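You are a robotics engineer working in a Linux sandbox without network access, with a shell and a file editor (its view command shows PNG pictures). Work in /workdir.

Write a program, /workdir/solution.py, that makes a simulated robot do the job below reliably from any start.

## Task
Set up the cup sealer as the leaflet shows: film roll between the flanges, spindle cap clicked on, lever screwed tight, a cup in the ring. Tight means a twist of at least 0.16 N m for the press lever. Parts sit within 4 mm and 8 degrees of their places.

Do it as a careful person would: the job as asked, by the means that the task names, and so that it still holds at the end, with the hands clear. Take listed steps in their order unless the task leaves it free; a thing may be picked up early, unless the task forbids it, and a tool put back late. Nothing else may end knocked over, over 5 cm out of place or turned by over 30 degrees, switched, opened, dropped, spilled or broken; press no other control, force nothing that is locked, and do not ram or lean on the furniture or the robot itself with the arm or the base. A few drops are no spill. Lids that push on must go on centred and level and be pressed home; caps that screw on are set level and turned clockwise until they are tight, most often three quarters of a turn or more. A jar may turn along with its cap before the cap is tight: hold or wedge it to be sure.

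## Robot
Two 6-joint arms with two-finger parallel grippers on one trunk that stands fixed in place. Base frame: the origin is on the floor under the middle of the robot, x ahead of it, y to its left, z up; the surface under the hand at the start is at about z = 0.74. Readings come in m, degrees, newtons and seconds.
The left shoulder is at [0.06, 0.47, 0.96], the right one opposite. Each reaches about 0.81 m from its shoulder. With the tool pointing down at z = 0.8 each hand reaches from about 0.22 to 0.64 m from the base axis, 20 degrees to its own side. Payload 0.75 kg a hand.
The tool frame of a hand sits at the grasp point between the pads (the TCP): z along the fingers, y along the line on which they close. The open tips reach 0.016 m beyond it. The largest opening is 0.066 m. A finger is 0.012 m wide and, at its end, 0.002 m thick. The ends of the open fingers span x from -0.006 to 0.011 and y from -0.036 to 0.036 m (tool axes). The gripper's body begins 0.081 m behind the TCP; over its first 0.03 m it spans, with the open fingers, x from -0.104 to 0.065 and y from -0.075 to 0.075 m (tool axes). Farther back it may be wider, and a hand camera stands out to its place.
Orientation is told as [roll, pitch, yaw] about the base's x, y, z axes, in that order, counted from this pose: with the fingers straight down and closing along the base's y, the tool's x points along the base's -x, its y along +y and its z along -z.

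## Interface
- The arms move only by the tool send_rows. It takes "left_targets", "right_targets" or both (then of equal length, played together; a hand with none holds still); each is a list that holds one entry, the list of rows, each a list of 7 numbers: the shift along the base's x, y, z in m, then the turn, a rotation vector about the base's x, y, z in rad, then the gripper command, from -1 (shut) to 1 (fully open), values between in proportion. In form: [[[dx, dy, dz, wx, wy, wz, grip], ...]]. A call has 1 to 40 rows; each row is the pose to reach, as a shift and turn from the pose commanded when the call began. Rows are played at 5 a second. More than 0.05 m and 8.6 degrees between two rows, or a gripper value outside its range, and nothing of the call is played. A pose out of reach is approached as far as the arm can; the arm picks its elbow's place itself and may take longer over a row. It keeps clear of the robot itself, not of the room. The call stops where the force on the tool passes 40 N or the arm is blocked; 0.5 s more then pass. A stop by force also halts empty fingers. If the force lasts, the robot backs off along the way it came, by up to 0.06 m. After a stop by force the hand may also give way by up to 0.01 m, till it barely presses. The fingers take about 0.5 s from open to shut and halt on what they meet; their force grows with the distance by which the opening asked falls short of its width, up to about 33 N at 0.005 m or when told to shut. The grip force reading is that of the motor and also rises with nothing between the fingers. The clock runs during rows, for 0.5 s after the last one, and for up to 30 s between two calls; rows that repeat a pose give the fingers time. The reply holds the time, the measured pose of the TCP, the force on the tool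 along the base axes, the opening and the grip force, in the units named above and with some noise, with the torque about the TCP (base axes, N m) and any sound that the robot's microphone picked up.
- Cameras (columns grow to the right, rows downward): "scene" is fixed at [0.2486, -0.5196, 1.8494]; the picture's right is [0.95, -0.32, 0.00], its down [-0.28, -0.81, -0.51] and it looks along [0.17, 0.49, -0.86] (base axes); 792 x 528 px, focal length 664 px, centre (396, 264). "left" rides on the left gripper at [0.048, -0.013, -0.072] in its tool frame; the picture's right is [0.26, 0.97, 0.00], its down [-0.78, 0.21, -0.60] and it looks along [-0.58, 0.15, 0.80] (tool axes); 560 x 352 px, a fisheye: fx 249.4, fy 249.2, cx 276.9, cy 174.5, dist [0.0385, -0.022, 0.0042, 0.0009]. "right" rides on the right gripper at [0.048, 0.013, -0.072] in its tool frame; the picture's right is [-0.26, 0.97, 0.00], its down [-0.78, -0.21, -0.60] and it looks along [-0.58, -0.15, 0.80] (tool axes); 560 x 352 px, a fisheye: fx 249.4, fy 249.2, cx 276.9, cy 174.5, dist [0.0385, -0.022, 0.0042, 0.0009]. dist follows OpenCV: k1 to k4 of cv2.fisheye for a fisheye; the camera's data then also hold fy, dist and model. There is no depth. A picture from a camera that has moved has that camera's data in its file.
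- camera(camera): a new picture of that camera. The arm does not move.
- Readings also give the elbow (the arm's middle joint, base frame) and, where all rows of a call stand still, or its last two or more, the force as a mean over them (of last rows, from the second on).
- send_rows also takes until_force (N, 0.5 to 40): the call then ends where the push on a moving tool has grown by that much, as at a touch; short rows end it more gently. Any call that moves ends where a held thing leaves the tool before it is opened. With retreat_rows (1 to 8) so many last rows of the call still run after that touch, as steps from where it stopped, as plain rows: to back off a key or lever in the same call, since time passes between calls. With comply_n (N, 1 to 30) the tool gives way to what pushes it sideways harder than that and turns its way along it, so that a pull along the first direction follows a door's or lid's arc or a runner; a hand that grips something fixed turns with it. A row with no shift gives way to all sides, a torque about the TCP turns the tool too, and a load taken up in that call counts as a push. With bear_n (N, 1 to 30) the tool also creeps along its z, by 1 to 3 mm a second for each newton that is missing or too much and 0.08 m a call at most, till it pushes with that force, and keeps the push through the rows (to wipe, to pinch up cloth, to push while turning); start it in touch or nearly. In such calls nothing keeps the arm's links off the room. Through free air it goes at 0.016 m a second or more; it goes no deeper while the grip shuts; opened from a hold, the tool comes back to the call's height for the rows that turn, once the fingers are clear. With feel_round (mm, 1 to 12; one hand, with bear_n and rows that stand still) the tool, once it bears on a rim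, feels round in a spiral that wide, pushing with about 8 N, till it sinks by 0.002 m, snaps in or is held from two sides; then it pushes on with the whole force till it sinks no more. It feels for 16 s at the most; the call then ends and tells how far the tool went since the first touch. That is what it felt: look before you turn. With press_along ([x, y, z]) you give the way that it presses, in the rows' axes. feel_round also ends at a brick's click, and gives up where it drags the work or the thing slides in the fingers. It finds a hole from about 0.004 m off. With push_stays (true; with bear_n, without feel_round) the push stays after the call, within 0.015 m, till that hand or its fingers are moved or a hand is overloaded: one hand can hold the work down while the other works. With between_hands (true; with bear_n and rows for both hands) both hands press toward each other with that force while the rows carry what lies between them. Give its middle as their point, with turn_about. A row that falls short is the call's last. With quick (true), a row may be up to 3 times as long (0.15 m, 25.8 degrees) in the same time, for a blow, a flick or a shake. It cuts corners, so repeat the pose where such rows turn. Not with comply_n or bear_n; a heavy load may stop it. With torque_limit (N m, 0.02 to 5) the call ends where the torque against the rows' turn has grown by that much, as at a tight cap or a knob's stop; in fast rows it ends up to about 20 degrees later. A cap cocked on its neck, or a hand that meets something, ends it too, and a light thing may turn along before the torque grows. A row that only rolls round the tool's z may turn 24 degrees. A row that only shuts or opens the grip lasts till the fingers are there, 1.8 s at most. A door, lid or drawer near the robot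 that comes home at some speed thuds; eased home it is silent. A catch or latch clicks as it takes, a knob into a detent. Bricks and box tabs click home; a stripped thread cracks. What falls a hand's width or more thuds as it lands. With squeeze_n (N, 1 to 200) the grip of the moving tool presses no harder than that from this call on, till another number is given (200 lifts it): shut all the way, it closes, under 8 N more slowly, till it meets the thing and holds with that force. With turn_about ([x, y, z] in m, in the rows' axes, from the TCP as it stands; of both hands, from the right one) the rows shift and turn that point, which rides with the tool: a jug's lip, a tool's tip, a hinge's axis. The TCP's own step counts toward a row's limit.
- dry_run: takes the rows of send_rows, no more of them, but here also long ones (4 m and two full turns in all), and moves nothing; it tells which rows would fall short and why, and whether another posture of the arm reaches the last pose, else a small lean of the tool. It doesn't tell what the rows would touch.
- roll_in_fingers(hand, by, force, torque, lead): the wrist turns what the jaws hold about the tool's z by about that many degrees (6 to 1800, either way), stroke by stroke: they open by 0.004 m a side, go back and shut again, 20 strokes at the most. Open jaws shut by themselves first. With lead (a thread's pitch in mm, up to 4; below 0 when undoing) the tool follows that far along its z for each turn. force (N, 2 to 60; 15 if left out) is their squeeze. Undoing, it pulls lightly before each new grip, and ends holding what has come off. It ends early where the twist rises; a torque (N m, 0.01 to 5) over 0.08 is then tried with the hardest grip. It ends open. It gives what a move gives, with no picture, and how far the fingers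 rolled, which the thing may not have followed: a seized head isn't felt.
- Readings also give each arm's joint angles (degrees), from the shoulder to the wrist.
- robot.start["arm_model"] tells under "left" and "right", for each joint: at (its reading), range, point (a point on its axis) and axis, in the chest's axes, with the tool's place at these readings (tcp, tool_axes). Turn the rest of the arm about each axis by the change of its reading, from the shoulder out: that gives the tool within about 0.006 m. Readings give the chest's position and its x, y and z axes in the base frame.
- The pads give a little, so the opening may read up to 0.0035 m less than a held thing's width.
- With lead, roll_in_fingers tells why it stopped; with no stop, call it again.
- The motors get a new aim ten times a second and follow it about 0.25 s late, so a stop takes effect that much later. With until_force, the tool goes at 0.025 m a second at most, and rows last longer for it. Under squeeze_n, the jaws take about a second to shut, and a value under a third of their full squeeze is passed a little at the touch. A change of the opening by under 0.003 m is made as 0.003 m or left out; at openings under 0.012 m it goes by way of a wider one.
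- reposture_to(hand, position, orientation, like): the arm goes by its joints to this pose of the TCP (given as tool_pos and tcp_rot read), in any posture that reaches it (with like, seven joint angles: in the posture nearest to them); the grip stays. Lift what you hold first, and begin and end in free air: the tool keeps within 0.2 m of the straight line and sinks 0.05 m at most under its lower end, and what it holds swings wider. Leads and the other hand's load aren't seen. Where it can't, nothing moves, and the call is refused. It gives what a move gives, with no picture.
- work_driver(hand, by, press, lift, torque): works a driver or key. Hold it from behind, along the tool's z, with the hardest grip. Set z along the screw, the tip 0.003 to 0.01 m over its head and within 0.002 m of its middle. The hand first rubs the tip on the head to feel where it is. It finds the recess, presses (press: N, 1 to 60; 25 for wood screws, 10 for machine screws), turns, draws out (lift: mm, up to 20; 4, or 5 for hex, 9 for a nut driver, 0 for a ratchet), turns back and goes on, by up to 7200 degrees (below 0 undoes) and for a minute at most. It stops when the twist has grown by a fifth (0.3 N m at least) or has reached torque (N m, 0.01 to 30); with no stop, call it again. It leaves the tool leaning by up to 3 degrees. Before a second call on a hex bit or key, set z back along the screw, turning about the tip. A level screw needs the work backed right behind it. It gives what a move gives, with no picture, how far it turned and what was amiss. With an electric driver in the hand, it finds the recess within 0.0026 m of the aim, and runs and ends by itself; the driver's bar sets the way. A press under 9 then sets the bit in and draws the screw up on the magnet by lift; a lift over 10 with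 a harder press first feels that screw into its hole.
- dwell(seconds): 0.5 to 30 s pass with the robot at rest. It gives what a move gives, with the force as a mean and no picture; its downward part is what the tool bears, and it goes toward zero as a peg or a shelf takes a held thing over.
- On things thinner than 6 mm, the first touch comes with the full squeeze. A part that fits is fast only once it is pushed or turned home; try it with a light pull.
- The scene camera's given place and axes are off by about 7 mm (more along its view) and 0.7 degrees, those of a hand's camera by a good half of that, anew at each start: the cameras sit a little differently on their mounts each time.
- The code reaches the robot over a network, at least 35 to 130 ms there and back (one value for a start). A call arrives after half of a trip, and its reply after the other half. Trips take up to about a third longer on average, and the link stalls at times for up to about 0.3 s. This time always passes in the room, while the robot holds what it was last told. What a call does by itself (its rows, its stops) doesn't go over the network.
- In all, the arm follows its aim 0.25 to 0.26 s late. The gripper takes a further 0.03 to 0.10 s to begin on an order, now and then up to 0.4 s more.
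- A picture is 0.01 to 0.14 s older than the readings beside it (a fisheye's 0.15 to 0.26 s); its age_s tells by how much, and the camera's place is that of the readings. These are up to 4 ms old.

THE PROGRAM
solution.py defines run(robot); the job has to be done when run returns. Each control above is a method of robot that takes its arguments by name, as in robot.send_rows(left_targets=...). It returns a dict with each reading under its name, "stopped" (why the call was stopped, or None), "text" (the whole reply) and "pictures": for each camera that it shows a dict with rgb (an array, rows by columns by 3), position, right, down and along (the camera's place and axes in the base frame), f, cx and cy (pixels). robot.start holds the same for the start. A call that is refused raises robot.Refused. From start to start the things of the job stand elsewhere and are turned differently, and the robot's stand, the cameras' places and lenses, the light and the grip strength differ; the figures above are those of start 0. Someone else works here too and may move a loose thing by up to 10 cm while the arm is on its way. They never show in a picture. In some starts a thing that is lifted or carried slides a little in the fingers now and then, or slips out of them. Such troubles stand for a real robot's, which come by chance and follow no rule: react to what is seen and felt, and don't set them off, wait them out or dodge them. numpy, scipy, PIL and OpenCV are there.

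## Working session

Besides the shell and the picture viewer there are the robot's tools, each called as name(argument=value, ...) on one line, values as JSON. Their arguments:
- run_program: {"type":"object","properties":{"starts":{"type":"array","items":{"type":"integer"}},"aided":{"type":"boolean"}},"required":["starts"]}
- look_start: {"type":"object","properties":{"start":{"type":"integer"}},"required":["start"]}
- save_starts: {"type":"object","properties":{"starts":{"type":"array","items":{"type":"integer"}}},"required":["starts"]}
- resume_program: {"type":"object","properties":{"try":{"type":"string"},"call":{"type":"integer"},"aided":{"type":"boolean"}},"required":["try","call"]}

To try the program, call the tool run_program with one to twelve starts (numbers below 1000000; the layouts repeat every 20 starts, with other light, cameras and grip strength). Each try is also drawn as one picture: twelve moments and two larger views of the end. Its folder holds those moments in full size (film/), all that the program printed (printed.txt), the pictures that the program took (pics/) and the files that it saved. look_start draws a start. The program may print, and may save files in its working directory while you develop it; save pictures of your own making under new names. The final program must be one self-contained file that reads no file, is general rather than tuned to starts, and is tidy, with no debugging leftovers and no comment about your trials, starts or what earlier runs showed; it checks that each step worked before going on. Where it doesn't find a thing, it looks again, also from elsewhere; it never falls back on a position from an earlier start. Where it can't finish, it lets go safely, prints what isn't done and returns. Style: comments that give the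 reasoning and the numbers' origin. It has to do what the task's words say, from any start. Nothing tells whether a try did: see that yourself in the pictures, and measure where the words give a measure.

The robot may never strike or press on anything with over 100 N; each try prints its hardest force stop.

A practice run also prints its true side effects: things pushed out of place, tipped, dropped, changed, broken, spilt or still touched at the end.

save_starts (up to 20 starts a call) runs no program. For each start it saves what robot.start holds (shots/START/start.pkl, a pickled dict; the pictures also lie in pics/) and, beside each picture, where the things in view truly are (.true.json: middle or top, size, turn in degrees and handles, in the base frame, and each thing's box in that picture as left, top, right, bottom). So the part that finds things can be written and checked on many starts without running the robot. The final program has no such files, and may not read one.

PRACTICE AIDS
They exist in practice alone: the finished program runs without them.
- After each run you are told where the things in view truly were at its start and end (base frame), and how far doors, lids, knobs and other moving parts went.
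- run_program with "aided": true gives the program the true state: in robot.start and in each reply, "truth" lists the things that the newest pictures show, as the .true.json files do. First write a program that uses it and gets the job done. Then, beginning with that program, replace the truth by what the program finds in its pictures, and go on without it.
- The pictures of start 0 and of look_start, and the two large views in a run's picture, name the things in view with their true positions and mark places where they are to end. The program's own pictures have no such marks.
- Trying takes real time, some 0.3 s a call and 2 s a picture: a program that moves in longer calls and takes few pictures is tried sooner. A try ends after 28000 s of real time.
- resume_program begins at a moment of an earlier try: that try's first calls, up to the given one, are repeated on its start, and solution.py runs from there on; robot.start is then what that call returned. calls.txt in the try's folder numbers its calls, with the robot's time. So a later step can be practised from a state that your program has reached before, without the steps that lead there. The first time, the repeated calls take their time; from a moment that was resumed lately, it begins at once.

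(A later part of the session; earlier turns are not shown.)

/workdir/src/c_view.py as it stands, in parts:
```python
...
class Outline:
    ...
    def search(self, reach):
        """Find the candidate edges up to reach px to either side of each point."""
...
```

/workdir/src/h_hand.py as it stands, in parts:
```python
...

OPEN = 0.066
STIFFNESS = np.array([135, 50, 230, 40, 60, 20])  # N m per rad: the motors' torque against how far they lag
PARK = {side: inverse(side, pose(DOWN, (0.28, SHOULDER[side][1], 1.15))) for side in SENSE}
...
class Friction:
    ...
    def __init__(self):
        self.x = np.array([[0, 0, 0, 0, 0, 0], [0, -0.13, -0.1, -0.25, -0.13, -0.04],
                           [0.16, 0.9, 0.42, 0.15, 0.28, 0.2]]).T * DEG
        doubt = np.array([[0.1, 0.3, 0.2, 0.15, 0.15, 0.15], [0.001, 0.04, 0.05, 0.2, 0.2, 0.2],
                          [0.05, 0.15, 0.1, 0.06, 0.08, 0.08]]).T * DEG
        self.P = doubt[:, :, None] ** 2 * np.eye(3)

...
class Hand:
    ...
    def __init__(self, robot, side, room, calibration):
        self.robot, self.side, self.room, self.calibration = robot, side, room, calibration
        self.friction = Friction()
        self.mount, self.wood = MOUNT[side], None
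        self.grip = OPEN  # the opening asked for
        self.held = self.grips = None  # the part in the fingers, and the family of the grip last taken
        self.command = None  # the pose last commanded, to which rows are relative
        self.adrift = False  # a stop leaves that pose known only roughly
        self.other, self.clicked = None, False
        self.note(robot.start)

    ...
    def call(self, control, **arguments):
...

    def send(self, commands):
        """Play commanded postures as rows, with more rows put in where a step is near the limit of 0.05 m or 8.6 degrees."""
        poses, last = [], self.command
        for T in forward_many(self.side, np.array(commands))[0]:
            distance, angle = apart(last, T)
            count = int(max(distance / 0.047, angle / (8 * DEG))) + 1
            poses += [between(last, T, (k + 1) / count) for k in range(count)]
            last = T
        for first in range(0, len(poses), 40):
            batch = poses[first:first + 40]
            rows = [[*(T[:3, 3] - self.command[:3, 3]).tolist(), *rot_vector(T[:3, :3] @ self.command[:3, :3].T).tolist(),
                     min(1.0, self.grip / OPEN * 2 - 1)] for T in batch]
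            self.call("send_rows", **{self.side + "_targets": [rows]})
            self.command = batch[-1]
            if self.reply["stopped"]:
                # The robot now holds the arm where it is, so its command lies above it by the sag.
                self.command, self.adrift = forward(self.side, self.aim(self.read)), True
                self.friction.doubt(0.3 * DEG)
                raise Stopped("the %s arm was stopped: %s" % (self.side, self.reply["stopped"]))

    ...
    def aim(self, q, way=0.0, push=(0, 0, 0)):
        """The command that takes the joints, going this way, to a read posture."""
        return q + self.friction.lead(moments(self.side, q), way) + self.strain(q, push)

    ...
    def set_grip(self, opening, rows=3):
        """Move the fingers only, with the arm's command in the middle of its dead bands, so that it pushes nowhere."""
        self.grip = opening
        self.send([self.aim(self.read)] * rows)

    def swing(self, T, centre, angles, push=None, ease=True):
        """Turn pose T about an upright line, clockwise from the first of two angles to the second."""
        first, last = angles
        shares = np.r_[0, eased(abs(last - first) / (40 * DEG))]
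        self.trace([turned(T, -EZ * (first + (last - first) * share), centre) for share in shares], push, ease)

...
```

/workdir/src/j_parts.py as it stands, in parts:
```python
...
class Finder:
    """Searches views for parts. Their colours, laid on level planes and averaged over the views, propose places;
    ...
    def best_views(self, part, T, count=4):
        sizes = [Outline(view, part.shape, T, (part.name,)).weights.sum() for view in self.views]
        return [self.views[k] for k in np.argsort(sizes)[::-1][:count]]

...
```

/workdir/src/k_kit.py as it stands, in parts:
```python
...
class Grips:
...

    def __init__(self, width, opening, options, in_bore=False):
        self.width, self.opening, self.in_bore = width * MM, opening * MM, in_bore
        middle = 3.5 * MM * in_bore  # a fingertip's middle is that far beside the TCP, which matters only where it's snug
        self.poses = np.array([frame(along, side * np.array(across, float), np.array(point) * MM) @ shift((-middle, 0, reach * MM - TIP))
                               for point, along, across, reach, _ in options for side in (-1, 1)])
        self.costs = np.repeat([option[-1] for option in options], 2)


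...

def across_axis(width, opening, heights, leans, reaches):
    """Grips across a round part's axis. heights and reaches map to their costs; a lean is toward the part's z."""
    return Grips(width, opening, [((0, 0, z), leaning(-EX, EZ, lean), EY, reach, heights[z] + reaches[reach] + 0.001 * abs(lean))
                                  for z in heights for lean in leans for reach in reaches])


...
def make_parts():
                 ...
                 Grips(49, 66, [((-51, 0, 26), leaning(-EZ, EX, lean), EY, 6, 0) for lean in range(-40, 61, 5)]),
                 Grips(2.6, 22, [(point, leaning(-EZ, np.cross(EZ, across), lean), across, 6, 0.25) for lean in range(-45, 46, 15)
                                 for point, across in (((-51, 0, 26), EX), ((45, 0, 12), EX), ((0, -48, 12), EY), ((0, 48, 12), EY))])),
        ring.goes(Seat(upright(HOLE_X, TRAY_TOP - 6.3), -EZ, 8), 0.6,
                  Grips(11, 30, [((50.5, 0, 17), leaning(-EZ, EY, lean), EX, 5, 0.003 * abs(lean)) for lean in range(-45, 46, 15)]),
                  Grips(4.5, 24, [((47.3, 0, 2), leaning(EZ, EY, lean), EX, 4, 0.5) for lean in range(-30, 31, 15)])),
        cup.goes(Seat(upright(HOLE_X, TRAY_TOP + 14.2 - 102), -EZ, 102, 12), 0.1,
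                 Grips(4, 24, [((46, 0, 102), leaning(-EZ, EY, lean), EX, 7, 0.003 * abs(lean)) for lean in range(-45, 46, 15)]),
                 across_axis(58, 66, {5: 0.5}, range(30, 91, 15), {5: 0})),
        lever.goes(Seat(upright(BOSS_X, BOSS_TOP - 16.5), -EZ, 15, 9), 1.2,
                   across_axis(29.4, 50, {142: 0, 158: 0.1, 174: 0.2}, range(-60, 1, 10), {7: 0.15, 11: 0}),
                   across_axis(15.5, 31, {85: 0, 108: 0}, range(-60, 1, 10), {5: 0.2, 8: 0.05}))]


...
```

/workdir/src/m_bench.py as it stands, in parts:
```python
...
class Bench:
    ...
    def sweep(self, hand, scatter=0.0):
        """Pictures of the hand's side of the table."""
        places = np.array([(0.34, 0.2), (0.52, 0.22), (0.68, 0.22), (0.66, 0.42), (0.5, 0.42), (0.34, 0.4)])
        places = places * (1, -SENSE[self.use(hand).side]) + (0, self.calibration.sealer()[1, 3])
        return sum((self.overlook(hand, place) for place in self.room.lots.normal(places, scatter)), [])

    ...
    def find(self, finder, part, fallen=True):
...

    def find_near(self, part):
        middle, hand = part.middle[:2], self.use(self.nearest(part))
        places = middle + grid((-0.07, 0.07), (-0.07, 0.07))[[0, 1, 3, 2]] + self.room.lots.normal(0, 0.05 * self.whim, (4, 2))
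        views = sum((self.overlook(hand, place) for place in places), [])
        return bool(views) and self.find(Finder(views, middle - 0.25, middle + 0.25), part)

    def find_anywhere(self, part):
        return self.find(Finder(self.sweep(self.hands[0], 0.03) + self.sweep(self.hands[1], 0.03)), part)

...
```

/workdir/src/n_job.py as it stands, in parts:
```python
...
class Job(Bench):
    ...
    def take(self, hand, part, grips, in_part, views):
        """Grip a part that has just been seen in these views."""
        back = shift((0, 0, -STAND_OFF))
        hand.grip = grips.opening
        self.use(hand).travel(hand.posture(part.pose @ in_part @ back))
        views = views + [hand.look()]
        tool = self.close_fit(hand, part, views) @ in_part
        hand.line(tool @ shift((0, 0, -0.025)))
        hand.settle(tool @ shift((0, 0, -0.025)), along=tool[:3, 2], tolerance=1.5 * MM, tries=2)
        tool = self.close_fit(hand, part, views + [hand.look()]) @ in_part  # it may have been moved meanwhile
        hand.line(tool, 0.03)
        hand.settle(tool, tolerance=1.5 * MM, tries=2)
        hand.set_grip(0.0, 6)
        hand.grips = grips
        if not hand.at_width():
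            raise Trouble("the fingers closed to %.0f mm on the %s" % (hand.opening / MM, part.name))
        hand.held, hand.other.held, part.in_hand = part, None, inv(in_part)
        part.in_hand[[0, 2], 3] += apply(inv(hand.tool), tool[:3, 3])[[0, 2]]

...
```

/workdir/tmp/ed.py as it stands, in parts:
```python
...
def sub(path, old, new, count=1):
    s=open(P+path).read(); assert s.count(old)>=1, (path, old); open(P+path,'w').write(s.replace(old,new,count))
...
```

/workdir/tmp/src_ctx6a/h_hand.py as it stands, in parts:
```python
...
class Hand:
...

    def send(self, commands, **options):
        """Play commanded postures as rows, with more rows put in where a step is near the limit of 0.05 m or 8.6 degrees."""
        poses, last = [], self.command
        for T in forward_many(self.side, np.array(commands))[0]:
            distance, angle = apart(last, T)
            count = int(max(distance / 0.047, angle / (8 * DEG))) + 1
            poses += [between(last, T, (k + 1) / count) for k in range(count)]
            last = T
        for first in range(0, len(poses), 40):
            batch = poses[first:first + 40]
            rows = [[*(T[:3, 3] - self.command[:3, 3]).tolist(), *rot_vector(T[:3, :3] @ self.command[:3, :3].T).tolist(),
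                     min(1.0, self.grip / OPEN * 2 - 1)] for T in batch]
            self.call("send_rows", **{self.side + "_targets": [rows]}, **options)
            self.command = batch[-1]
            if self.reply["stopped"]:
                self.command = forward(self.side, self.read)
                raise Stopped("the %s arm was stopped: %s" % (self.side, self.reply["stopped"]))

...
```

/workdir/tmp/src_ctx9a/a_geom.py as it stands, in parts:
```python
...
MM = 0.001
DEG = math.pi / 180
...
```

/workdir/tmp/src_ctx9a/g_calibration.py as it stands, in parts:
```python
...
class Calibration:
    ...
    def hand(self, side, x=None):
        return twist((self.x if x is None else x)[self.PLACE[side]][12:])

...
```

View /workdir/runs/039_start6/film.png

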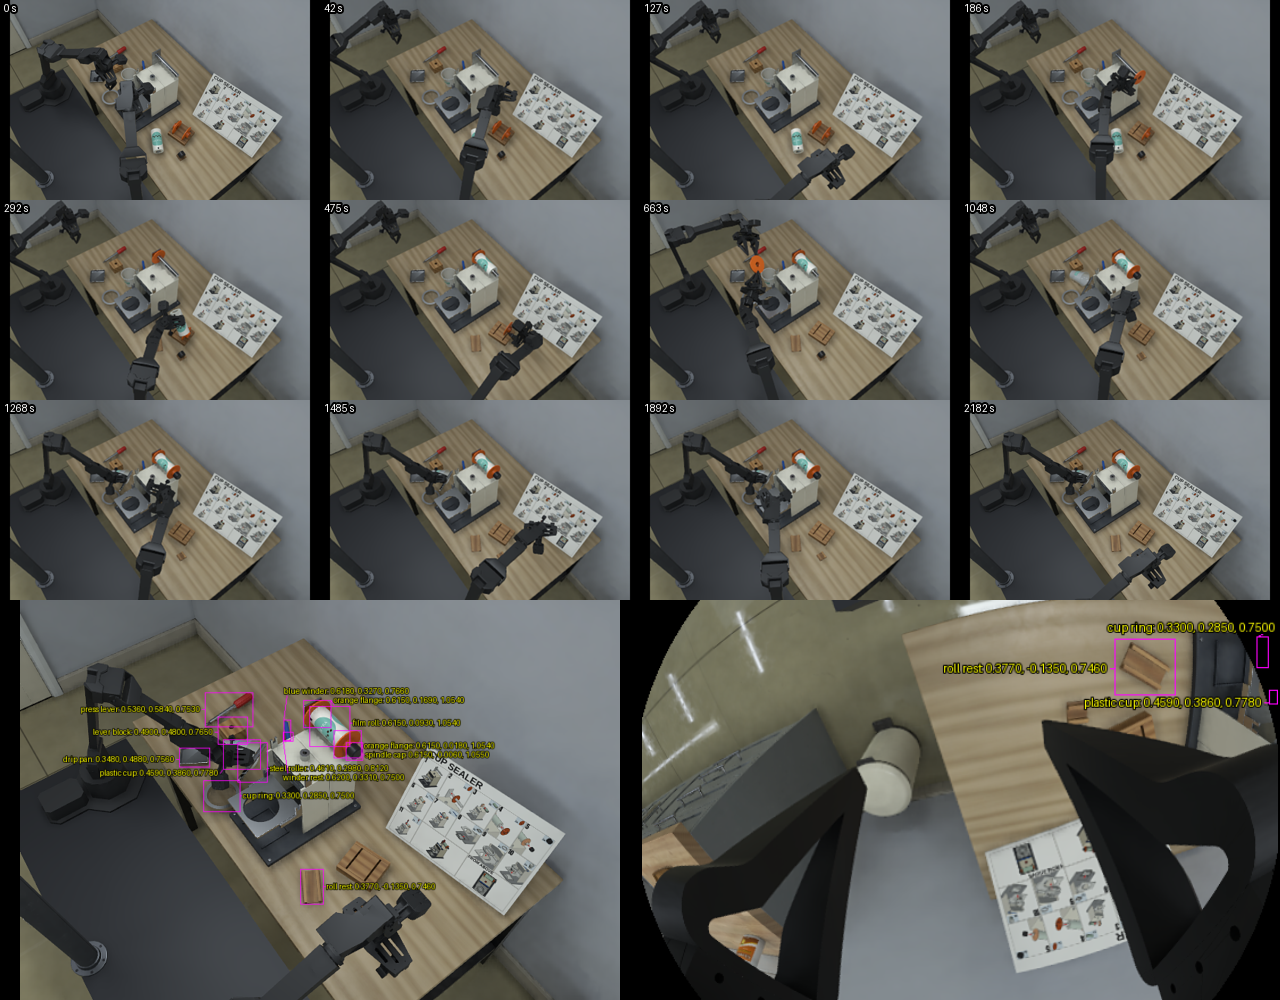

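```bash
cd /workdir && awk '$1>=1449 && $1<=1612' runs/039_start9/log.txt | cut -c1-200 | grep -v "travel\|line\|settle"; grep -n "RING\|CUP" src/e_models.py
```

```text
1449.1   finder f087 share 0.80 colour 0.93 score 1.05
1449.1 FIND find_anywhere ring True [346.3 623.6 751.5] [-3.9  2.8 99.9]
1449.1 choose ring 1.14 left 0 p [43.7 25.2 28. ] z [ 0.  0. -1.]
1454.8   fit f088 fit<close_fit share 0.66 agree 0.66 (0.66/235) z [-0.2  0.8 -0.  -0.2 -0.1 -2. ] sealer -
1454.8 choose ring 1.14 left 0 p [32.5 38.7 28. ] z [ 0.  0. -1.]
1461.3   fit f089 fit<close_fit share 0.64 agree 0.64 (0.64/235 0.64/230) z [-0.4  0.3 -0.   0.2  0.3  0.9] sealer - -
1463.7   fit f090 fit<close_fit share 0.61 agree 0.61 (0.62/229 0.65/205 0.55/187) z [ 2.   0.3 -0.   0.1  0.  -1.8] sealer - - -
1469.7   grip 10.6 force 33.3
1473.0   fit f091 check_hold<check_hold share 0.64 agree 0.64 (0.64/180) z [ 1.  -0.4  0.8  1.5 -0.2 -1.8] sealer 0.74/52
1473.0   HOLD True turn [ 1.5 -1.1  1.2] shift [ 3.8 -0.2 -4.6]
1521.6   fit f092 check_hold<check_hold share 0.51 agree 0.50 (0.61/180 0.37/134 0.51/153) z [0.7 0.  0.1 0.  0.6 0.2] sealer 0.81/129 0.67/364 0.66/353
1521.6   HOLD True turn [1.  0.  0.1] shift [0.1 0.7 0.5]
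1538.2   wiggle 0.002 2.0 [ 0.9 -1.1  1.3] F [-1.  -0.3  5.2]
1546.0   wiggle 0.004 2.0 [3.  0.4 0.7] F [ 1.8 -1.   5.5]
1546.0  enter True depth 4.4
1555.4   wiggle 0.002 3.0 [2.7 0.4 3.3] F [ 0.1  3.  10.5]
1564.7   wiggle 0.002 6.0 [3.5 0.4 2.3] F [ 0.1  2.2 24.3]
1566.3  slide to 0.0: short 2.2
1567.4   grip 10.6 force 32.7
1568.8   grip 23.8 force 0.0
1576.7   fit f093 fit<measure share 0.58 agree 0.57 (0.53/251 0.62/308) z [-0.3  0.5 -0.   0.   0.2  1.5] sealer 0.80/134 0.77/402
1576.7 MEASURE ring short 7.4 aside 3.4 tilt 1.8
1576.7 PRINT ring: the ring has not stayed in its place | finish<install
1588.4   fit f094 fit<<lambda> share 0.60 agree 0.60 (0.62/301 0.57/263) z [-0.1 -0.2  0.   0.7  0.2  2.5] sealer 0.74/320 0.71/442
1588.4   fit f095 fit<<lambda> share 0.60 agree 0.60 (0.62/301 0.58/262) z [-0.  -0.1  0.   0.3  0.1  1. ] sealer 0.74/320 0.71/442
1588.4   adopt f096 2 best agree 0.60 share 0.60 colour 0.74 support 339 [370.8  95.6 887.9]
1588.4 FIND find_in_seat ring True [370.8  95.6 887.9] [ -1.5   0.5 100. ]
1588.4 choose ring 1.14 left 0 p [-32.5  38.7  28. ] z [ 0.  0. -1.]
1592.7   fit f097 fit<close_fit share 0.60 agree 0.60 (0.60/265) z [ 0.   0.4 -0.   0.1  0.2  0.1] sealer 0.72/460
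1592.7 choose ring 1.14 left 0 p [-17.3 -47.5  28. ] z [ 0.  0. -1.]
1598.9   fit f098 fit<close_fit share 0.58 agree 0.58 (0.60/263 0.56/265) z [-0.1  0.4 -0.   0.1 -0.3 -0.2] sealer 0.72/460 0.77/168
1601.6   fit f099 fit<close_fit share 0.59 agree 0.59 (0.58/264 0.57/262 0.63/234) z [ 0.2 -0.1 -0.   0.  -0.1  0.1] sealer 0.72/460 0.77/168 0.78/135
1609.2   grip 3.8 force 33.1
1609.2 PRINT ring: the fingers closed to 4 mm on the ring | take<pick<bring<install
1610.4   grip 3.8 force 33.0
1611.7   grip 16.7 force 0.1
50:RING = Shape(2.5).tube((8, 20), 56, 45, rims=(1,)).circle((0, 0, 8), 56).tube((0, 8), 49.5, 45, rims=(0,))
74:CUP, PAN = cup_shape(), pan_shape()
```

```bash
cd /workdir && cat src/e_models.py | sed -n 1,146p | grep -n -A8 "^RING\|^CUP"; ls runs/039_start9/f08[7-9].jpg runs/039_start9/f09[0-6].jpg
```

```text
50:RING = Shape(2.5).tube((8, 20), 56, 45, rims=(1,)).circle((0, 0, 8), 56).tube((0, 8), 49.5, 45, rims=(0,))
51-LEVER = (Shape(2.0).tube((0, 15), 4.6, rims=(0,)).tube((15, 126), 7.7, rims=(0,))
52-         .tube((126, 132), (10, 14.7), rims=(0,)).tube((132, 194), 14.7, rims=()).tube((194, 200), (14.7, 10), rims=(1,)))
53-BLOCK = Shape(2.5).box((-35, 35), (-35, 35), (0, 50), bore=(0, 0, 8)).circle((0, 0, 50), 8)
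54-
55-
56-def cup_shape():
57-    s = Shape(2.5, clear=True).tube((0, 102), (28.3, 45), rims=(0,), solid=False).ring((0, 2), 28.3)
58-    for low in range(0, 102, 17):
--
74:CUP, PAN = cup_shape(), pan_shape()
75-
76-
77-# The leaflet is an A3 sheet that leans back by 30 degrees; its frame's z runs up the sheet from the middle of its foot.
78-LEAFLET = Shape(8.0).box((0, 0.5), (-211, 211), (0, 298))
79-LEAFLET_LEAN = pose(rot_y(30 * DEG))
80-
81-# The table and the robot's platform with the two arms' feet, in the base frame.
82-FURNITURE = (Shape().box((190, 1500), (-1500, 1500), (600, TABLE / MM), edges=False)
runs/039_start9/f087.jpg
runs/039_start9/f088.jpg
runs/039_start9/f089.jpg
runs/039_start9/f090.jpg
runs/039_start9/f091.jpg
runs/039_start9/f092.jpg
runs/039_start9/f093.jpg
runs/039_start9/f094.jpg
runs/039_start9/f095.jpg
runs/039_start9/f096.jpg
```

```bash
cd /workdir && cp -r src tmp/src_ctx10a && cat tmp/ed.py && python3 - <<'EOF'
exec(open('/workdir/tmp/ed.py').read())
# (a) soft squeeze
sub('k_kit.py','''    def __init__(self, width, opening, options, in_bore=False):
        self.width, self.opening, self.in_bore = width * MM, opening * MM, in_bore''','''    def __init__(self, width, opening, options, in_bore=False, squeeze=FULL_SQUEEZE):
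        self.width, self.opening, self.in_bore, self.squeeze = width * MM, opening * MM, in_bore, squeeze''')
sub('k_kit.py','''def across_axis(width, opening, heights, leans, reaches):''','''def across_axis(width, opening, heights, leans, reaches, squeeze=FULL_SQUEEZE):''')
sub('k_kit.py','''for z in heights for lean in leans for reach in reaches])''','''for z in heights for lean in leans for reach in reaches], squeeze=squeeze)''')
sub('k_kit.py','''across_axis(58, 66, {5: 0.5}, range(30, 91, 15), {5: 0})),''','''across_axis(58, 66, {5: 0.5}, range(30, 91, 15), {5: 0}, squeeze=2)),  # across, its thin wall cracks''')
sub('h_hand.py','''OPEN = 0.066
''','''OPEN, FULL_SQUEEZE = 0.066, 200
''')
sub('h_hand.py','''        self.grip = OPEN  # the opening asked for
''','''        self.grip, self.squeeze = OPEN, FULL_SQUEEZE  # the opening asked for, and the limit on its force
''')
sub('h_hand.py','''    def send(self, commands):''','''    def send(self, commands, **options):''')
sub('h_hand.py','''self.call("send_rows", **{self.side + "_targets": [rows]})''','''self.call("send_rows", **{self.side + "_targets": [rows]}, **options)''')
sub('h_hand.py','''    def swing(self, T, centre''','''    def shut(self, grips):
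        """Close the fingers for a grip of this family; a gentle one takes longer."""
        options = {"squeeze_n": grips.squeeze} if grips.squeeze != self.squeeze else {}
        self.grip, self.grips, self.squeeze = 0.0, grips, grips.squeeze
        self.send([self.aim(self.read)] * (6 if grips.squeeze == FULL_SQUEEZE else 15), **options)

    def swing(self, T, centre''')
sub('n_job.py','''        hand.set_grip(0.0, 6)
        hand.grips = grips
''','''        hand.shut(grips)
''')
# (b) neighbours of a fallen part
sub('m_bench.py','''    def find_near(self, part):''','''    def search(self, finder, part):
        """Find a part that has fallen or been moved, and anew any other on the table that it may have upset."""
        for other in self.parts[self.parts.index(part) + 1:]:
            if other.pose is not None:
                fit = other.fit(finder.best_views(other, other.pose), other.pose, 3 * MM, 3 * DEG)
                if sum(fit.sizes) > 100 and not fit.believable:
                    self.find(finder, other)
        return self.find(finder, part)

    def find_near(self, part):''')
sub('m_bench.py','''bool(views) and self.find(Finder(views, middle - 0.25, middle + 0.25), part)''','''bool(views) and self.search(Finder(views, middle - 0.25, middle + 0.25), part)''')
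sub('m_bench.py','''return self.find(Finder(self.sweep(self.hands[0], 0.03) + self.sweep(self.hands[1], 0.03)), part)''','''return self.search(Finder(self.sweep(self.hands[0], 0.03) + self.sweep(self.hands[1], 0.03)), part)''')
EOF
cat src/c_view.py
```

```text
P='/workdir/src/'
def sub(path, old, new, count=1):
    s=open(P+path).read(); assert s.count(old)>=1, (path, old); open(P+path,'w').write(s.replace(old,new,count))
def span(path, first, upto, new):
    s=open(P+path).read(); a=s.index(first); b=s.index(upto,a+1) if upto else len(s); open(P+path,'w').write(s[:a]+new+s[b:])
# ---------------------------------------------------------------- pictures and edge fitting

class View:
    """One picture with its lens and its pose in the base frame."""

    def __init__(self, picture):
        self.rgb = np.asarray(picture["rgb"])[:, :, :3]
        self.height, self.width = self.rgb.shape[:2]
        self.focal = np.array([picture["f"], picture.get("fy", picture["f"])], np.float32)
        self.centre = np.array([picture["cx"], picture["cy"]], np.float32)
        self.dist = np.array(picture["dist"], np.float32) if picture.get("model") == "fisheye" else None
        self.given = frame(picture["along"], np.array(picture["down"], float), picture["position"])
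        self.pose = self.given
        self.doubt = np.zeros((6, 6))  # the pose errs by twist(doubt @ z), z being a unit normal
        self.blockers = {}  # name: (shape, pose) of the things that may be in the way
        self.usable = np.zeros((self.height, self.width), bool)
        self.usable[3:-3, 3:-3] = True
        if self.dist is not None:
            rows, columns = np.indices(self.usable.shape)
            # The fisheye's image circle ends about 280 px from its centre.
            self.usable &= np.hypot(columns - self.centre[0], rows - self.centre[1]) < 272
        self.wood = self.read = None  # the table's tone in this camera, and the arm's readings
        self.source, self.by_hue = self, False  # copies of a view share what is worked out from its pixels
        self.maps, self.colours = {}, None

    def project(self, points):
        if self.dist is None:
            return self.centre + self.focal * points[..., :2] / np.maximum(points[..., 2:], 1e-3)
        r = np.maximum(np.hypot(points[..., 0], points[..., 1]), 1e-9)
        return self.centre + self.focal * points[..., :2] * (self._bend(np.arctan2(r, points[..., 2])) / r)[..., None]

    def _bend(self, angle):
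        k, a = self.dist, angle * angle
        return angle * (1 + a * (k[0] + a * (k[1] + a * (k[2] + a * k[3]))))

    def rays(self, pixels):
        d = (np.asarray(pixels, float) - self.centre) / self.focal
        r = np.maximum(np.linalg.norm(d, axis=-1, keepdims=True), 1e-9)
        if self.dist is None:
            angle = np.arctan(r)
        else:
            angle = r.copy()
            for _ in range(5):
                angle += r - self._bend(angle)
        return np.concatenate([d / r * np.sin(angle), np.cos(angle)], axis=-1)

    def lookup(self, image, pixels):
        """Nearest pixel values; outside the picture those of its border."""
        u = np.clip(np.rint(pixels[..., 0]), 0, self.width - 1).astype(int)
        v = np.clip(np.rint(pixels[..., 1]), 0, self.height - 1).astype(int)
        return image[v, u]

    def hues(self):
        """The same view with the edges of hue alone: the glint on a steel rod outshines its outline but has no hue."""
        view = copy.copy(self)
        view.by_hue = True
        return view

    def edge_maps(self, blur):
        """For each of 8 edge directions, how near every second pixel is to such an edge (up to 127)."""
        if (self.by_hue, blur) not in self.maps:
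            gx, gy, light = gradients(self.source, self.by_hue)
            xx, xy, yy = (cv2.transform(a * b, np.ones((1, a.shape[2]))) for a, b in ((gx, gx), (gx, gy), (gy, gy)))
            maps = {1: [], 2: [], 3: [], 4: []}
            for a in np.arange(8) * math.pi / 8:
                c, s = math.cos(a), math.sin(a)
                across = np.maximum(c * c * xx + 2 * c * s * xy + s * s * yy, 0)
                along = np.maximum(xx + yy - across, 0)
                strength = cv2.GaussianBlur(edge_strength(np.sqrt(across) - 1.5 * np.sqrt(along), light) * self.usable, (0, 0), 0.8)
                # Less what is usual round about, or print and clutter would bear out any shape.
                for size, planes in maps.items():
                    spread = cv2.dilate(strength, cv2.getStructuringElement(cv2.MORPH_ELLIPSE, (2 * size + 1,) * 2))[::2, ::2]
                    near = cv2.GaussianBlur(spread, (0, 0), 0.3 * size) - 0.8 * cv2.blur(spread, (21, 21))
                    planes.append((127 * near * self.usable[::2, ::2]).astype(np.int8))
            self.maps.update({(self.by_hue, size): np.array(planes) for size, planes in maps.items()})
        return self.maps[self.by_hue, blur]

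    def sees(self, points, ignore=(), margin=1.5 * MM):
        """The pixels of points, and which of these are in sight."""
        local = apply(inv(self.pose), points)
        pixels = self.project(local)
        seen = (local[:, 2] > 0.01) & self.lookup(self.usable, pixels)
        for name, (shape, T) in self.blockers.items():
            if name not in ignore and seen.any():
                back = inv(T)
                seen[seen] = ~shape.hides(apply(back, self.pose[:3, 3]), apply(back, points[seen]), margin)
        return pixels, seen


@functools.lru_cache(maxsize=5)
def gradients(view, by_hue):
    """x and y gradients of brightness and two colour differences, or of hue alone, and the local brightness."""
    if by_hue:
        r, g, b = cv2.split(110 * np.log(cv2.GaussianBlur(view.rgb.astype(np.float32), (0, 0), 0.8) + 20))
        planes, light = cv2.merge([r - g, b - g]), np.full(r.shape, 60, np.float32)
    else:
        r, g, b = cv2.split(view.rgb.astype(np.float32))
        light = cv2.GaussianBlur(0.3 * r + 0.5 * g + 0.2 * b, (0, 0), 0.6)
        planes = np.dstack([light, cv2.GaussianBlur(cv2.merge([r - g, 0.5 * (r + g) - b]), (0, 0), 0.9)])
        light = cv2.GaussianBlur(light, (0, 0), 1.5)
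    return cv2.Scharr(planes, cv2.CV_32F, 1, 0) / 32, cv2.Scharr(planes, cv2.CV_32F, 0, 1) / 32, light


def edge_strength(gradient, light):
    """Gradients as 0 to 1: relative to the brightness, above the grain, and saturating so that glints don't rule."""
    g = np.maximum(gradient - 0.7, 0) / (light + 25)
    return g / (g + 0.025)


class Outline:
    """The edge points of a shape that a view should show."""

    def __init__(self, view, shape, T, ignore=()):
        self.view, self.shape, self.pose = view, shape, T
        M = inv(view.pose) @ T
        eye = inv(M)[:3, 3]
        points, tangents, lengths, owners = shape.edges(eye)
        pixels, seen = view.sees(apply(T, points), ignore)
        k = np.flatnonzero(seen)
        k = k[shape.clear | ~shape.hides(eye, points[k])]
        step = view.project(apply(M, points[k] + tangents[k] * MM)) - pixels[k]
        scale = np.maximum(np.linalg.norm(step, axis=1), 1e-6)
        self.index, self.points, self.pixels, self.owners = k, points[k], pixels[k], owners[k]
        self.normals = np.c_[-step[:, 1], step[:, 0]] / scale[:, None]
        # Each point counts for the length of edge that it stands for, up to 4 px.
        self.weights = np.minimum(scale * lengths[k] / MM / 4, 1.0)

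    def search(self, reach):
        """Find the candidate edges up to reach px to either side of each point."""
        gx, gy, light = gradients(self.view.source, self.view.by_hue)
        offsets = np.arange(-reach - 1, reach + 2, dtype=np.float32)
        n = self.normals[:, None, :]
        t = np.stack([n[..., 1], -n[..., 0]], axis=-1)
        line = self.pixels[:, None, :] + offsets[None, :, None] * n

        def sample(image, at):
            return cv2.remap(image, at.astype(np.float32), None, cv2.INTER_LINEAR, borderMode=cv2.BORDER_REPLICATE)

        x, y = (sum(sample(g, line + d * t) for d in (-1.5, 0, 1.5)) / 3 for g in (gx, gy))
        across = np.linalg.norm(x * n[..., :1] + y * n[..., 1:], axis=2)
        along = np.linalg.norm(x * t[..., :1] + y * t[..., 1:], axis=2)
        before, here, after = across[:, :-2], across[:, 1:-1], across[:, 2:]
        peak = (here >= before) & (here > after) & self.view.lookup(self.view.usable, line[:, 1:-1])
        self.offsets = offsets[1:-1] + np.where(peak, 0.5 * (after - before) / np.maximum(2 * here - before - after, 1e-6), 0)
        self.strengths = peak * edge_strength(here - 1.2 * along[:, 1:-1], sample(light, line)[:, 1:-1])
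        # Two model edges under 2.5 px apart melt into one in the picture, which then lies on neither.
        i, j = cKDTree(self.pixels).query_pairs(4.0, output_type="ndarray").T
        gap = np.abs(((self.pixels[i] - self.pixels[j]) * self.normals[i]).sum(1))
        melt = (gap > 0.7) & (gap < 2.5) & (np.abs((self.normals[i] * self.normals[j]).sum(1)) > 0.95)
        self.trust = np.ones(len(self.pixels))
        self.trust[np.r_[i[melt], j[melt]]] = 0.25

    def moved(self, T):
        """How far each point moves across its edge when the shape goes to this pose."""
        return ((self.view.project(apply(inv(self.view.pose) @ T, self.points)) - self.pixels) * self.normals).sum(1)

    def scores(self, moves, blur, count=160):
        """How well the picture's edges bear out the shape after each of the moves, which must leave its aspect much the same."""
        if self.weights.sum() < 3:
            return np.zeros(len(moves))
        view, total = self.view, np.cumsum(self.weights)
        k = np.searchsorted(total, (np.arange(count) + 0.5) * total[-1] / count)
        bins = np.rint(np.arctan2(self.normals[k, 1], self.normals[k, 0]) * 8 / math.pi).astype(int) % 8
        points, maps, out = apply(self.pose, self.points[k]).astype(np.float32), view.edge_maps(blur), []
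        for chunk in np.array_split((inv(view.pose) @ moves).astype(np.float32), len(moves) // 400 + 1):
            pixels = view.project(points @ chunk[:, :3, :3].transpose(0, 2, 1) + chunk[:, None, :3, 3])
            u = np.clip(np.rint(pixels[..., 0] / 2), 0, maps.shape[2] - 1).astype(int)
            v = np.clip(np.rint(pixels[..., 1] / 2), 0, maps.shape[1] - 1).astype(int)
            out.append(maps[bins, v, u].mean(1) / 127)
        return np.concatenate(out)

    def match(self, moved, sigma):
        """Each point's distance to the edge that probably is its own, and how sure that is."""
        gaps = self.offsets - moved[:, None]
        odds = self.strengths * np.exp(-0.5 * (gaps / sigma) ** 2)
        total = odds.sum(1)
        return (odds * gaps).sum(1) / (total + 1e-9), total / (total + 0.15)


class Fit:
    """Fits the pose place(x) of a shape to the edges in some views. x is scaled so that its prior is a unit normal.

    Each view's own pose may give way within its doubt."""

    def __init__(self, views, shape, place, x, reaches=(4, 3, 2, 2), ignore=()):
        size = len(x)
        x = np.r_[x, np.zeros(6 * len(views))]
        self.shape = shape

        def seen(k, x):
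            view = views[k]
            return view.pose @ twist(view.doubt @ x[size + 6 * k:][:6]) @ inv(view.pose) @ place(x[:size])

        for reach in reaches:
            found = []
            for k, view in enumerate(views):
                T = seen(k, x)
                outline = Outline(view, shape, T, ignore)
                if len(outline.points) >= 4:
                    outline.search(reach + 1)
                    chain = np.zeros((6, len(x)))
                    for i in [*range(size), *range(size + 6 * k, size + 6 * k + 6)]:
                        chain[:, i] = _small_twist(inv(T) @ seen(k, x + 1e-3 * np.eye(len(x))[i])) / 1e-3
                    slopes = np.array([outline.moved(T @ twist(1e-5 * e)) for e in np.eye(6)]).T / 1e-5
                    found.append((k, outline, slopes @ chain))
            for sigma in np.maximum(np.array([0.6, 0.5, 0.4]) * reach, 0.8):
                information, pull = np.eye(len(x)), -x
                for k, outline, J in found:
                    gap, sure = outline.match(outline.moved(seen(k, x)), sigma)
                    # Neighbouring points err alike, so one counts as 1.5 px although it's measured to 0.3 px.
                    w = outline.weights * outline.trust * sure / (1.5 ** 2 + 0.3 * sigma ** 2)
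                    information = information + J.T @ (J * w[:, None])
                    pull = pull + J.T @ (w * gap)
                x += np.linalg.solve(information, pull)
        self.x, self.pose, self.surprise = x[:size], place(x[:size]), float(x @ x)
        self.covariance = np.linalg.inv(information)[:size, :size]
        self.seen = [seen(k, x) for k in range(len(views))]  # the pose as each view has it
        self.found = [(o, o.match(o.moved(seen(k, x)), 1.0)[1]) for k, o, _ in found]
        self.sizes, self.supports = np.zeros((2, len(views)))  # how much edge each view should show, and does show
        for (k, _, _), (outline, sure) in zip(found, self.found):
            self.sizes[k], self.supports[k] = outline.weights.sum(), outline.weights @ sure
        self.support = self.supports.sum()
        self.share = self.support / max(self.sizes.sum(), 1e-9)
        # The same with the views counting alike, as long as each has a fair length of edge to show.
        counts = np.minimum(1.0, 30 / (self.sizes + 1e-9))
        self.agreement = counts @ self.supports / max(counts @ self.sizes, 1e-9)


def _small_twist(T):
    return np.array([T[2, 1], T[0, 2], T[1, 0], *T[:3, 3]])


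def grid(*axes):
    return np.stack(np.meshgrid(*axes, indexing="ij"), axis=-1).reshape(-1, len(axes))


def twists(vectors):
    moves = np.tile(np.eye(4), (len(vectors), 1, 1))
    moves[:, :3, :3] = Rotation.from_rotvec(vectors[:, :3]).as_matrix()
    moves[:, :3, 3] = vectors[:, 3:]
    return moves


def shifts(vectors):
    return twists(np.c_[np.zeros((len(vectors), 3)), vectors])


def track(views, shape, before, spread, after=np.eye(4), ignore=()):
    """Fit a shape that is expected at before @ twist(spread @ z) @ after, z being a unit normal.

    Where the doubt spans more than a few pixels, likely poses are first drawn by lot and scored."""

    def place(z):
        return before @ twist(spread @ z) @ after

    size = spread.shape[1]
    starts = np.zeros((1, size))
    outlines = [Outline(view, shape, before @ after, ignore) for view in views]
    weights = np.concatenate([o.weights for o in outlines])
    slopes = np.array([np.concatenate([o.moved(place(0.01 * e)) for o in outlines]) for e in np.eye(size)]) / 0.01
    squares, ways = np.linalg.eigh((slopes * weights) @ slopes.T / (weights.sum() + 1e-9))
    pixels = np.sqrt(np.maximum(squares, 1e-9))
    if pixels.max() > 2.5:
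        lots = np.random.default_rng(0)
        Z = lots.normal(size=(3000, size)) * 1.4
        for blur in (4, 2, 1):
            moves = before @ twists(Z @ spread.T) @ inv(before)
            scores = sum(o.weights.sum() * o.scores(moves, blur, 160 // len(views)) for o in outlines) / weights.sum()
            best = Z[np.argsort(0.002 * (Z * Z).sum(1) - scores)[:40]]
            Z = np.repeat(best, 30, axis=0) + (lots.normal(size=(1200, size)) * np.minimum(0.5, 0.5 * blur / pixels)) @ ways.T
        for z in best:
            if len(starts) < 4 and np.linalg.norm((starts[1:] - z) @ ways * pixels, axis=1).min(initial=9) > 2:
                starts = np.r_[starts, [z]]
    return max((Fit(views, shape, place, z, ignore=ignore) for z in starts), key=lambda f: f.share - 0.003 * f.surprise)
```

```bash
cd /workdir && ./build.sh src/dbg.py
```

```text
(no output)
```

run_program(starts=[49,51,54,40,42,43,45,47])

```text
start 49: the program ran to its end; ended at 1617 s after 596 calls; force stops 0; side effects: none; picture: runs/040_start49/film.png
truly, at the start (base frame, m): orange flange middle [0.548, -0.15, 0.788], turned 100.0 degrees; orange flange middle [0.563, -0.231, 0.788], turned 100.0 degrees; film roll middle [0.382, -0.119, 0.776], turned -150.0 degrees; steel roller middle [0.733, 0.282, 0.766], turned 60.0 degrees; blue winder middle [0.612, 0.36, 0.766], turned 88.0 degrees; drip pan middle [0.356, 0.446, 0.756], turned 177.0 degrees; cup ring middle [0.355, 0.276, 0.75], turned -90.0 degrees; plastic cup middle [0.492, 0.347, 0.792], turned -116.0 degrees; spindle cap middle [0.496, -0.319, 0.768], turned -116.0 degrees; press lever middle [0.494, 0.51, 0.844], turned -101.0 degrees; roll rest middle [0.382, -0.119, 0.746], turned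 -61.0 degrees
truly, at the end (base frame, m): orange flange middle [0.615, 0.169, 1.054], turned 180.0 degrees; orange flange middle [0.615, 0.018, 1.054], turned -1.0 degrees; film roll middle [0.615, 0.094, 1.054], turned 0.0 degrees; steel roller middle [0.445, 0.099, 0.905], turned 0.0 degrees; blue winder middle [0.48, 0.09, 1.012], turned 0.0 degrees; drip pan middle [0.37, 0.101, 0.771], turned -90.0 degrees; cup ring middle [0.373, 0.101, 0.88], turned 24.0 degrees; plastic cup middle [0.374, 0.101, 0.84], turned -96.0 degrees; press lever middle [0.528, 0.1, 1.09], turned 131.0 degrees; lever block middle [0.496, 0.509, 0.765], turned -102.0 degrees

start 51: the program ran to its end; ended at 1762 s after 577 calls; force stops 2, the hardest at 47 N; side effects: none; picture: runs/040_start51/film.png
truly, at the start (base frame, m): orange flange middle [0.537, -0.124, 0.788], turned 63.0 degrees; orange flange middle [0.499, -0.198, 0.788], turned 63.0 degrees; film roll middle [0.385, -0.076, 0.776], turned 178.0 degrees; steel roller middle [0.72, 0.288, 0.766], turned 74.0 degrees; blue winder middle [0.624, 0.372, 0.766], turned 87.0 degrees; drip pan middle [0.35, 0.524, 0.756], turned -155.0 degrees; cup ring middle [0.329, 0.302, 0.75], turned -101.0 degrees; plastic cup middle [0.495, 0.298, 0.792], turned -121.0 degrees; spindle cap middle [0.328, -0.202, 0.768], turned -61.0 degrees; press lever middle [0.398, 0.528, 0.765], turned 146.0 degrees; roll rest middle [0.385, -0.075, 0.746], turned -88.0 degrees; cap rest middle [0.328, -0.202, 0.746], turned -61.0 degrees
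truly, at the end (base frame, m): orange flange middle [0.615, 0.169, 1.054], turned 180.0 degrees; orange flange middle [0.615, 0.018, 1.054], turned -1.0 degrees; film roll middle [0.615, 0.094, 1.054], turned 0.0 degrees; steel roller middle [0.444, 0.1, 0.905], turned 0.0 degrees; blue winder middle [0.48, 0.091, 1.012], turned 0.0 degrees; drip pan middle [0.37, 0.1, 0.771], turned -90.0 degrees; cup ring middle [0.372, 0.101, 0.88], turned -14.0 degrees; plastic cup middle [0.372, 0.1, 0.84], turned -168.0 degrees; spindle cap middle [0.615, -0.006, 1.055], turned 0.0 degrees; press lever middle [0.528, 0.1, 1.09], turned -51.0 degrees; lever block middle [0.496, 0.478, 0.765], turned -94.0 degrees

start 54: the program ran to its end; ended at 1813 s after 612 calls; force stops 2, the hardest at 49 N; side effects: none; picture: runs/040_start54/film.png
truly, at the start (base frame, m): orange flange middle [0.501, -0.072, 0.788], turned 88.0 degrees; orange flange middle [0.498, -0.154, 0.788], turned 88.0 degrees; film roll middle [0.38, -0.151, 0.776], turned -177.0 degrees; steel roller middle [0.72, 0.277, 0.766], turned 155.0 degrees; blue winder middle [0.578, 0.335, 0.766], turned 79.0 degrees; drip pan middle [0.423, 0.508, 0.756], turned -67.0 degrees; cup ring middle [0.326, 0.301, 0.75], turned 39.0 degrees; plastic cup middle [0.48, 0.32, 0.792], turned -90.0 degrees; spindle cap middle [0.355, -0.277, 0.768], turned -124.0 degrees; press lever middle [0.553, 0.51, 0.844], turned -88.0 degrees; roll rest middle [0.38, -0.151, 0.746], turned -88.0 degrees; cap rest middle [0.355, -0.276, 0.746], turned -124.0 degrees
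truly, at the end (base frame, m): orange flange middle [0.615, 0.169, 1.054], turned -180.0 degrees; orange flange middle [0.615, 0.019, 1.054], turned 0.0 degrees; film roll middle [0.615, 0.094, 1.054], turned 0.0 degrees; steel roller middle [0.445, 0.1, 0.905], turned 0.0 degrees; blue winder middle [0.48, 0.091, 1.012], turned 0.0 degrees; drip pan middle [0.37, 0.101, 0.771], turned -90.0 degrees; cup ring middle [0.372, 0.101, 0.88], turned 149.0 degrees; plastic cup middle [0.372, 0.1, 0.84], turned -112.0 degrees; spindle cap middle [0.615, -0.006, 1.055], turned 0.0 degrees; press lever middle [0.528, 0.1, 1.09], turned -99.0 degrees

start 40: the program ran to its end; ended at 2108 s after 677 calls; force stops 3, the hardest at 45 N; side effects: none; picture: runs/040_start40/film.png
truly, at the start (base frame, m): orange flange middle [0.523, -0.117, 0.788], turned 100.0 degrees; orange flange middle [0.538, -0.198, 0.788], turned 100.0 degrees; film roll middle [0.317, -0.122, 0.776], turned 180.0 degrees; steel roller middle [0.639, 0.268, 0.766], turned 47.0 degrees; blue winder middle [0.543, 0.315, 0.766], turned 86.0 degrees; drip pan middle [0.302, 0.485, 0.756], turned 94.0 degrees; cup ring middle [0.308, 0.321, 0.75], turned -87.0 degrees; plastic cup middle [0.44, 0.289, 0.792], turned -103.0 degrees; spindle cap middle [0.388, -0.287, 0.768], turned -72.0 degrees; press lever middle [0.436, 0.478, 0.844], turned -91.0 degrees; roll rest middle [0.317, -0.122, 0.746], turned -91.0 degrees
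truly, at the end (base frame, m): orange flange middle [0.565, 0.169, 1.054], turned 180.0 degrees; orange flange middle [0.565, 0.018, 1.054], turned 0.0 degrees; film roll middle [0.565, 0.094, 1.054], turned 0.0 degrees; steel roller middle [0.395, 0.099, 0.905], turned 0.0 degrees; blue winder middle [0.43, 0.091, 1.012], turned 0.0 degrees; drip pan middle [0.32, 0.1, 0.771], turned -91.0 degrees; cup ring middle [0.321, 0.1, 0.88], turned -84.0 degrees; plastic cup middle [0.322, 0.1, 0.84], turned -115.0 degrees; spindle cap middle [0.565, -0.006, 1.055], turned 0.0 degrees; press lever middle [0.478, 0.1, 1.09], turned -21.0 degrees; lever block middle [0.438, 0.479, 0.765], turned -91.0 degrees

start 42: the program ran to its end; ended at 1782 s after 747 calls; force stops 0; side effects: none; picture: runs/040_start42/film.png
truly, at the start (base frame, m): orange flange middle [0.53, -0.248, 0.788], turned 118.0 degrees; orange flange middle [0.569, -0.321, 0.788], turned 118.0 degrees; film roll middle [0.325, -0.262, 0.776], turned 142.0 degrees; steel roller middle [0.633, 0.25, 0.766], turned 74.0 degrees; blue winder middle [0.575, 0.229, 0.767], turned 1.0 degrees; drip pan middle [0.358, 0.479, 0.756], turned -41.0 degrees; cup ring middle [0.333, 0.187, 0.75], turned -101.0 degrees; plastic cup middle [0.48, 0.22, 0.792], turned -90.0 degrees; spindle cap middle [0.434, -0.428, 0.768], turned -72.0 degrees; press lever middle [0.54, 0.325, 0.753], turned 163.0 degrees; roll rest middle [0.325, -0.262, 0.746], turned -129.0 degrees
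truly, at the end (base frame, m): orange flange middle [0.615, 0.069, 1.054], turned 180.0 degrees; orange flange middle [0.615, -0.081, 1.054], turned -1.0 degrees; film roll middle [0.615, -0.006, 1.054], turned 0.0 degrees; steel roller middle [0.445, 0.001, 0.905], turned 0.0 degrees; blue winder middle [0.48, -0.01, 1.012], turned 0.0 degrees; drip pan middle [0.37, 0.001, 0.771], turned -90.0 degrees; cup ring middle [0.372, 0.001, 0.88], turned -104.0 degrees; plastic cup middle [0.372, 0.0, 0.84], turned -122.0 degrees; spindle cap middle [0.615, -0.106, 1.055], turned 0.0 degrees; press lever middle [0.528, 0.0, 1.09], turned 73.0 degrees; cap rest middle [0.433, -0.428, 0.746], turned -72.0 degrees

start 43: the program ran to its end; ended at 1575 s after 560 calls; force stops 0; side effects: none; picture: runs/040_start43/film.png
truly, at the start (base frame, m): orange flange middle [0.555, -0.161, 0.788], turned 56.0 degrees; orange flange middle [0.509, -0.229, 0.788], turned 56.0 degrees; film roll middle [0.351, -0.153, 0.776], turned -169.0 degrees; steel roller middle [0.657, 0.29, 0.766], turned 34.0 degrees; blue winder middle [0.565, 0.346, 0.766], turned 90.0 degrees; drip pan middle [0.324, 0.476, 0.756], turned -67.0 degrees; cup ring middle [0.339, 0.298, 0.75], turned -99.0 degrees; plastic cup middle [0.48, 0.32, 0.792], turned -90.0 degrees; spindle cap middle [0.356, -0.337, 0.768], turned -70.0 degrees; press lever middle [0.476, 0.394, 0.753], turned -47.0 degrees; roll rest middle [0.351, -0.153, 0.746], turned -80.0 degrees
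truly, at the end (base frame, m): orange flange middle [0.615, 0.169, 1.054], turned 180.0 degrees; orange flange middle [0.615, 0.019, 1.054], turned 0.0 degrees; film roll middle [0.615, 0.094, 1.054], turned 0.0 degrees; steel roller middle [0.444, 0.101, 0.905], turned 0.0 degrees; blue winder middle [0.48, 0.091, 1.012], turned 0.0 degrees; drip pan middle [0.37, 0.101, 0.771], turned -90.0 degrees; cup ring middle [0.372, 0.1, 0.88], turned -81.0 degrees; plastic cup middle [0.373, 0.101, 0.84], turned -15.0 degrees; press lever middle [0.528, 0.1, 1.09], turned -160.0 degrees; cap rest middle [0.357, -0.337, 0.746], turned -70.0 degrees; lever block middle [0.49, 0.48, 0.765], turned -90.0 degrees

start 45: the program ran to its end; ended at 1754 s after 642 calls; force stops 2, the hardest at 42 N; side effects: none; picture: runs/040_start45/film.png
truly, at the start (base frame, m): orange flange middle [0.466, -0.194, 0.788], turned 75.0 degrees; orange flange middle [0.445, -0.274, 0.788], turned 75.0 degrees; film roll middle [0.327, -0.18, 0.776], turned -169.0 degrees; steel roller middle [0.68, 0.215, 0.766], turned 130.0 degrees; blue winder middle [0.588, 0.279, 0.766], turned 77.0 degrees; drip pan middle [0.352, 0.501, 0.756], turned 119.0 degrees; cup ring middle [0.336, 0.308, 0.75], turned -113.0 degrees; plastic cup middle [0.48, 0.257, 0.792], turned -86.0 degrees; spindle cap middle [0.42, -0.362, 0.768], turned -56.0 degrees; press lever middle [0.562, 0.411, 0.753], turned -33.0 degrees; roll rest middle [0.327, -0.18, 0.746], turned -80.0 degrees; flange rest middle [0.456, -0.234, 0.753], turned -105.0 degrees
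truly, at the end (base frame, m): orange flange middle [0.615, 0.119, 1.054], turned -180.0 degrees; orange flange middle [0.615, -0.031, 1.054], turned 1.0 degrees; film roll middle [0.615, 0.044, 1.054], turned 0.0 degrees; steel roller middle [0.445, 0.049, 0.905], turned 180.0 degrees; blue winder middle [0.48, 0.04, 1.012], turned 0.0 degrees; drip pan middle [0.37, 0.051, 0.771], turned -90.0 degrees; cup ring middle [0.372, 0.05, 0.88], turned 142.0 degrees; plastic cup middle [0.374, 0.051, 0.84], turned -102.0 degrees; spindle cap middle [0.615, -0.056, 1.055], turned 0.0 degrees; press lever middle [0.528, 0.05, 1.09], turned -1.0 degrees; cap rest middle [0.425, -0.357, 0.746], turned -53.0 degrees; lever block middle [0.49, 0.43, 0.765], turned -90.0 degrees

start 47: the program ran to its end; ended at 1644 s after 613 calls; force stops 0; side effects: none; picture: runs/040_start47/film.png
truly, at the start (base frame, m): orange flange middle [0.551, -0.196, 0.788], turned 109.0 degrees; orange flange middle [0.579, -0.274, 0.788], turned 109.0 degrees; film roll middle [0.433, -0.2, 0.776], turned -170.0 degrees; steel roller middle [0.688, 0.289, 0.766], turned 115.0 degrees; blue winder middle [0.578, 0.26, 0.766], turned 172.0 degrees; drip pan middle [0.323, 0.47, 0.756], turned -173.0 degrees; cup ring middle [0.332, 0.28, 0.75], turned -111.0 degrees; plastic cup middle [0.485, 0.29, 0.792], turned -86.0 degrees; spindle cap middle [0.377, -0.316, 0.768], turned -116.0 degrees; press lever middle [0.46, 0.5, 0.753], turned -110.0 degrees; roll rest middle [0.433, -0.2, 0.746], turned -80.0 degrees
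truly, at the end (base frame, m): orange flange middle [0.615, 0.119, 1.054], turned 180.0 degrees; orange flange middle [0.615, -0.032, 1.054], turned 1.0 degrees; film roll middle [0.615, 0.044, 1.054], turned 0.0 degrees; steel roller middle [0.444, 0.049, 0.905], turned 0.0 degrees; blue winder middle [0.481, 0.04, 1.012], turned 0.0 degrees; drip pan middle [0.37, 0.051, 0.771], turned -90.0 degrees; cup ring middle [0.372, 0.051, 0.88], turned 127.0 degrees; plastic cup middle [0.371, 0.05, 0.84], turned -84.0 degrees; spindle cap middle [0.615, -0.056, 1.055], turned 0.0 degrees; press lever middle [0.528, 0.05, 1.09], turned 152.0 degrees; lever block middle [0.492, 0.429, 0.765], turned -91.0 degrees; cap rest middle [0.377, -0.315, 0.746], turned -117.0 degrees
```

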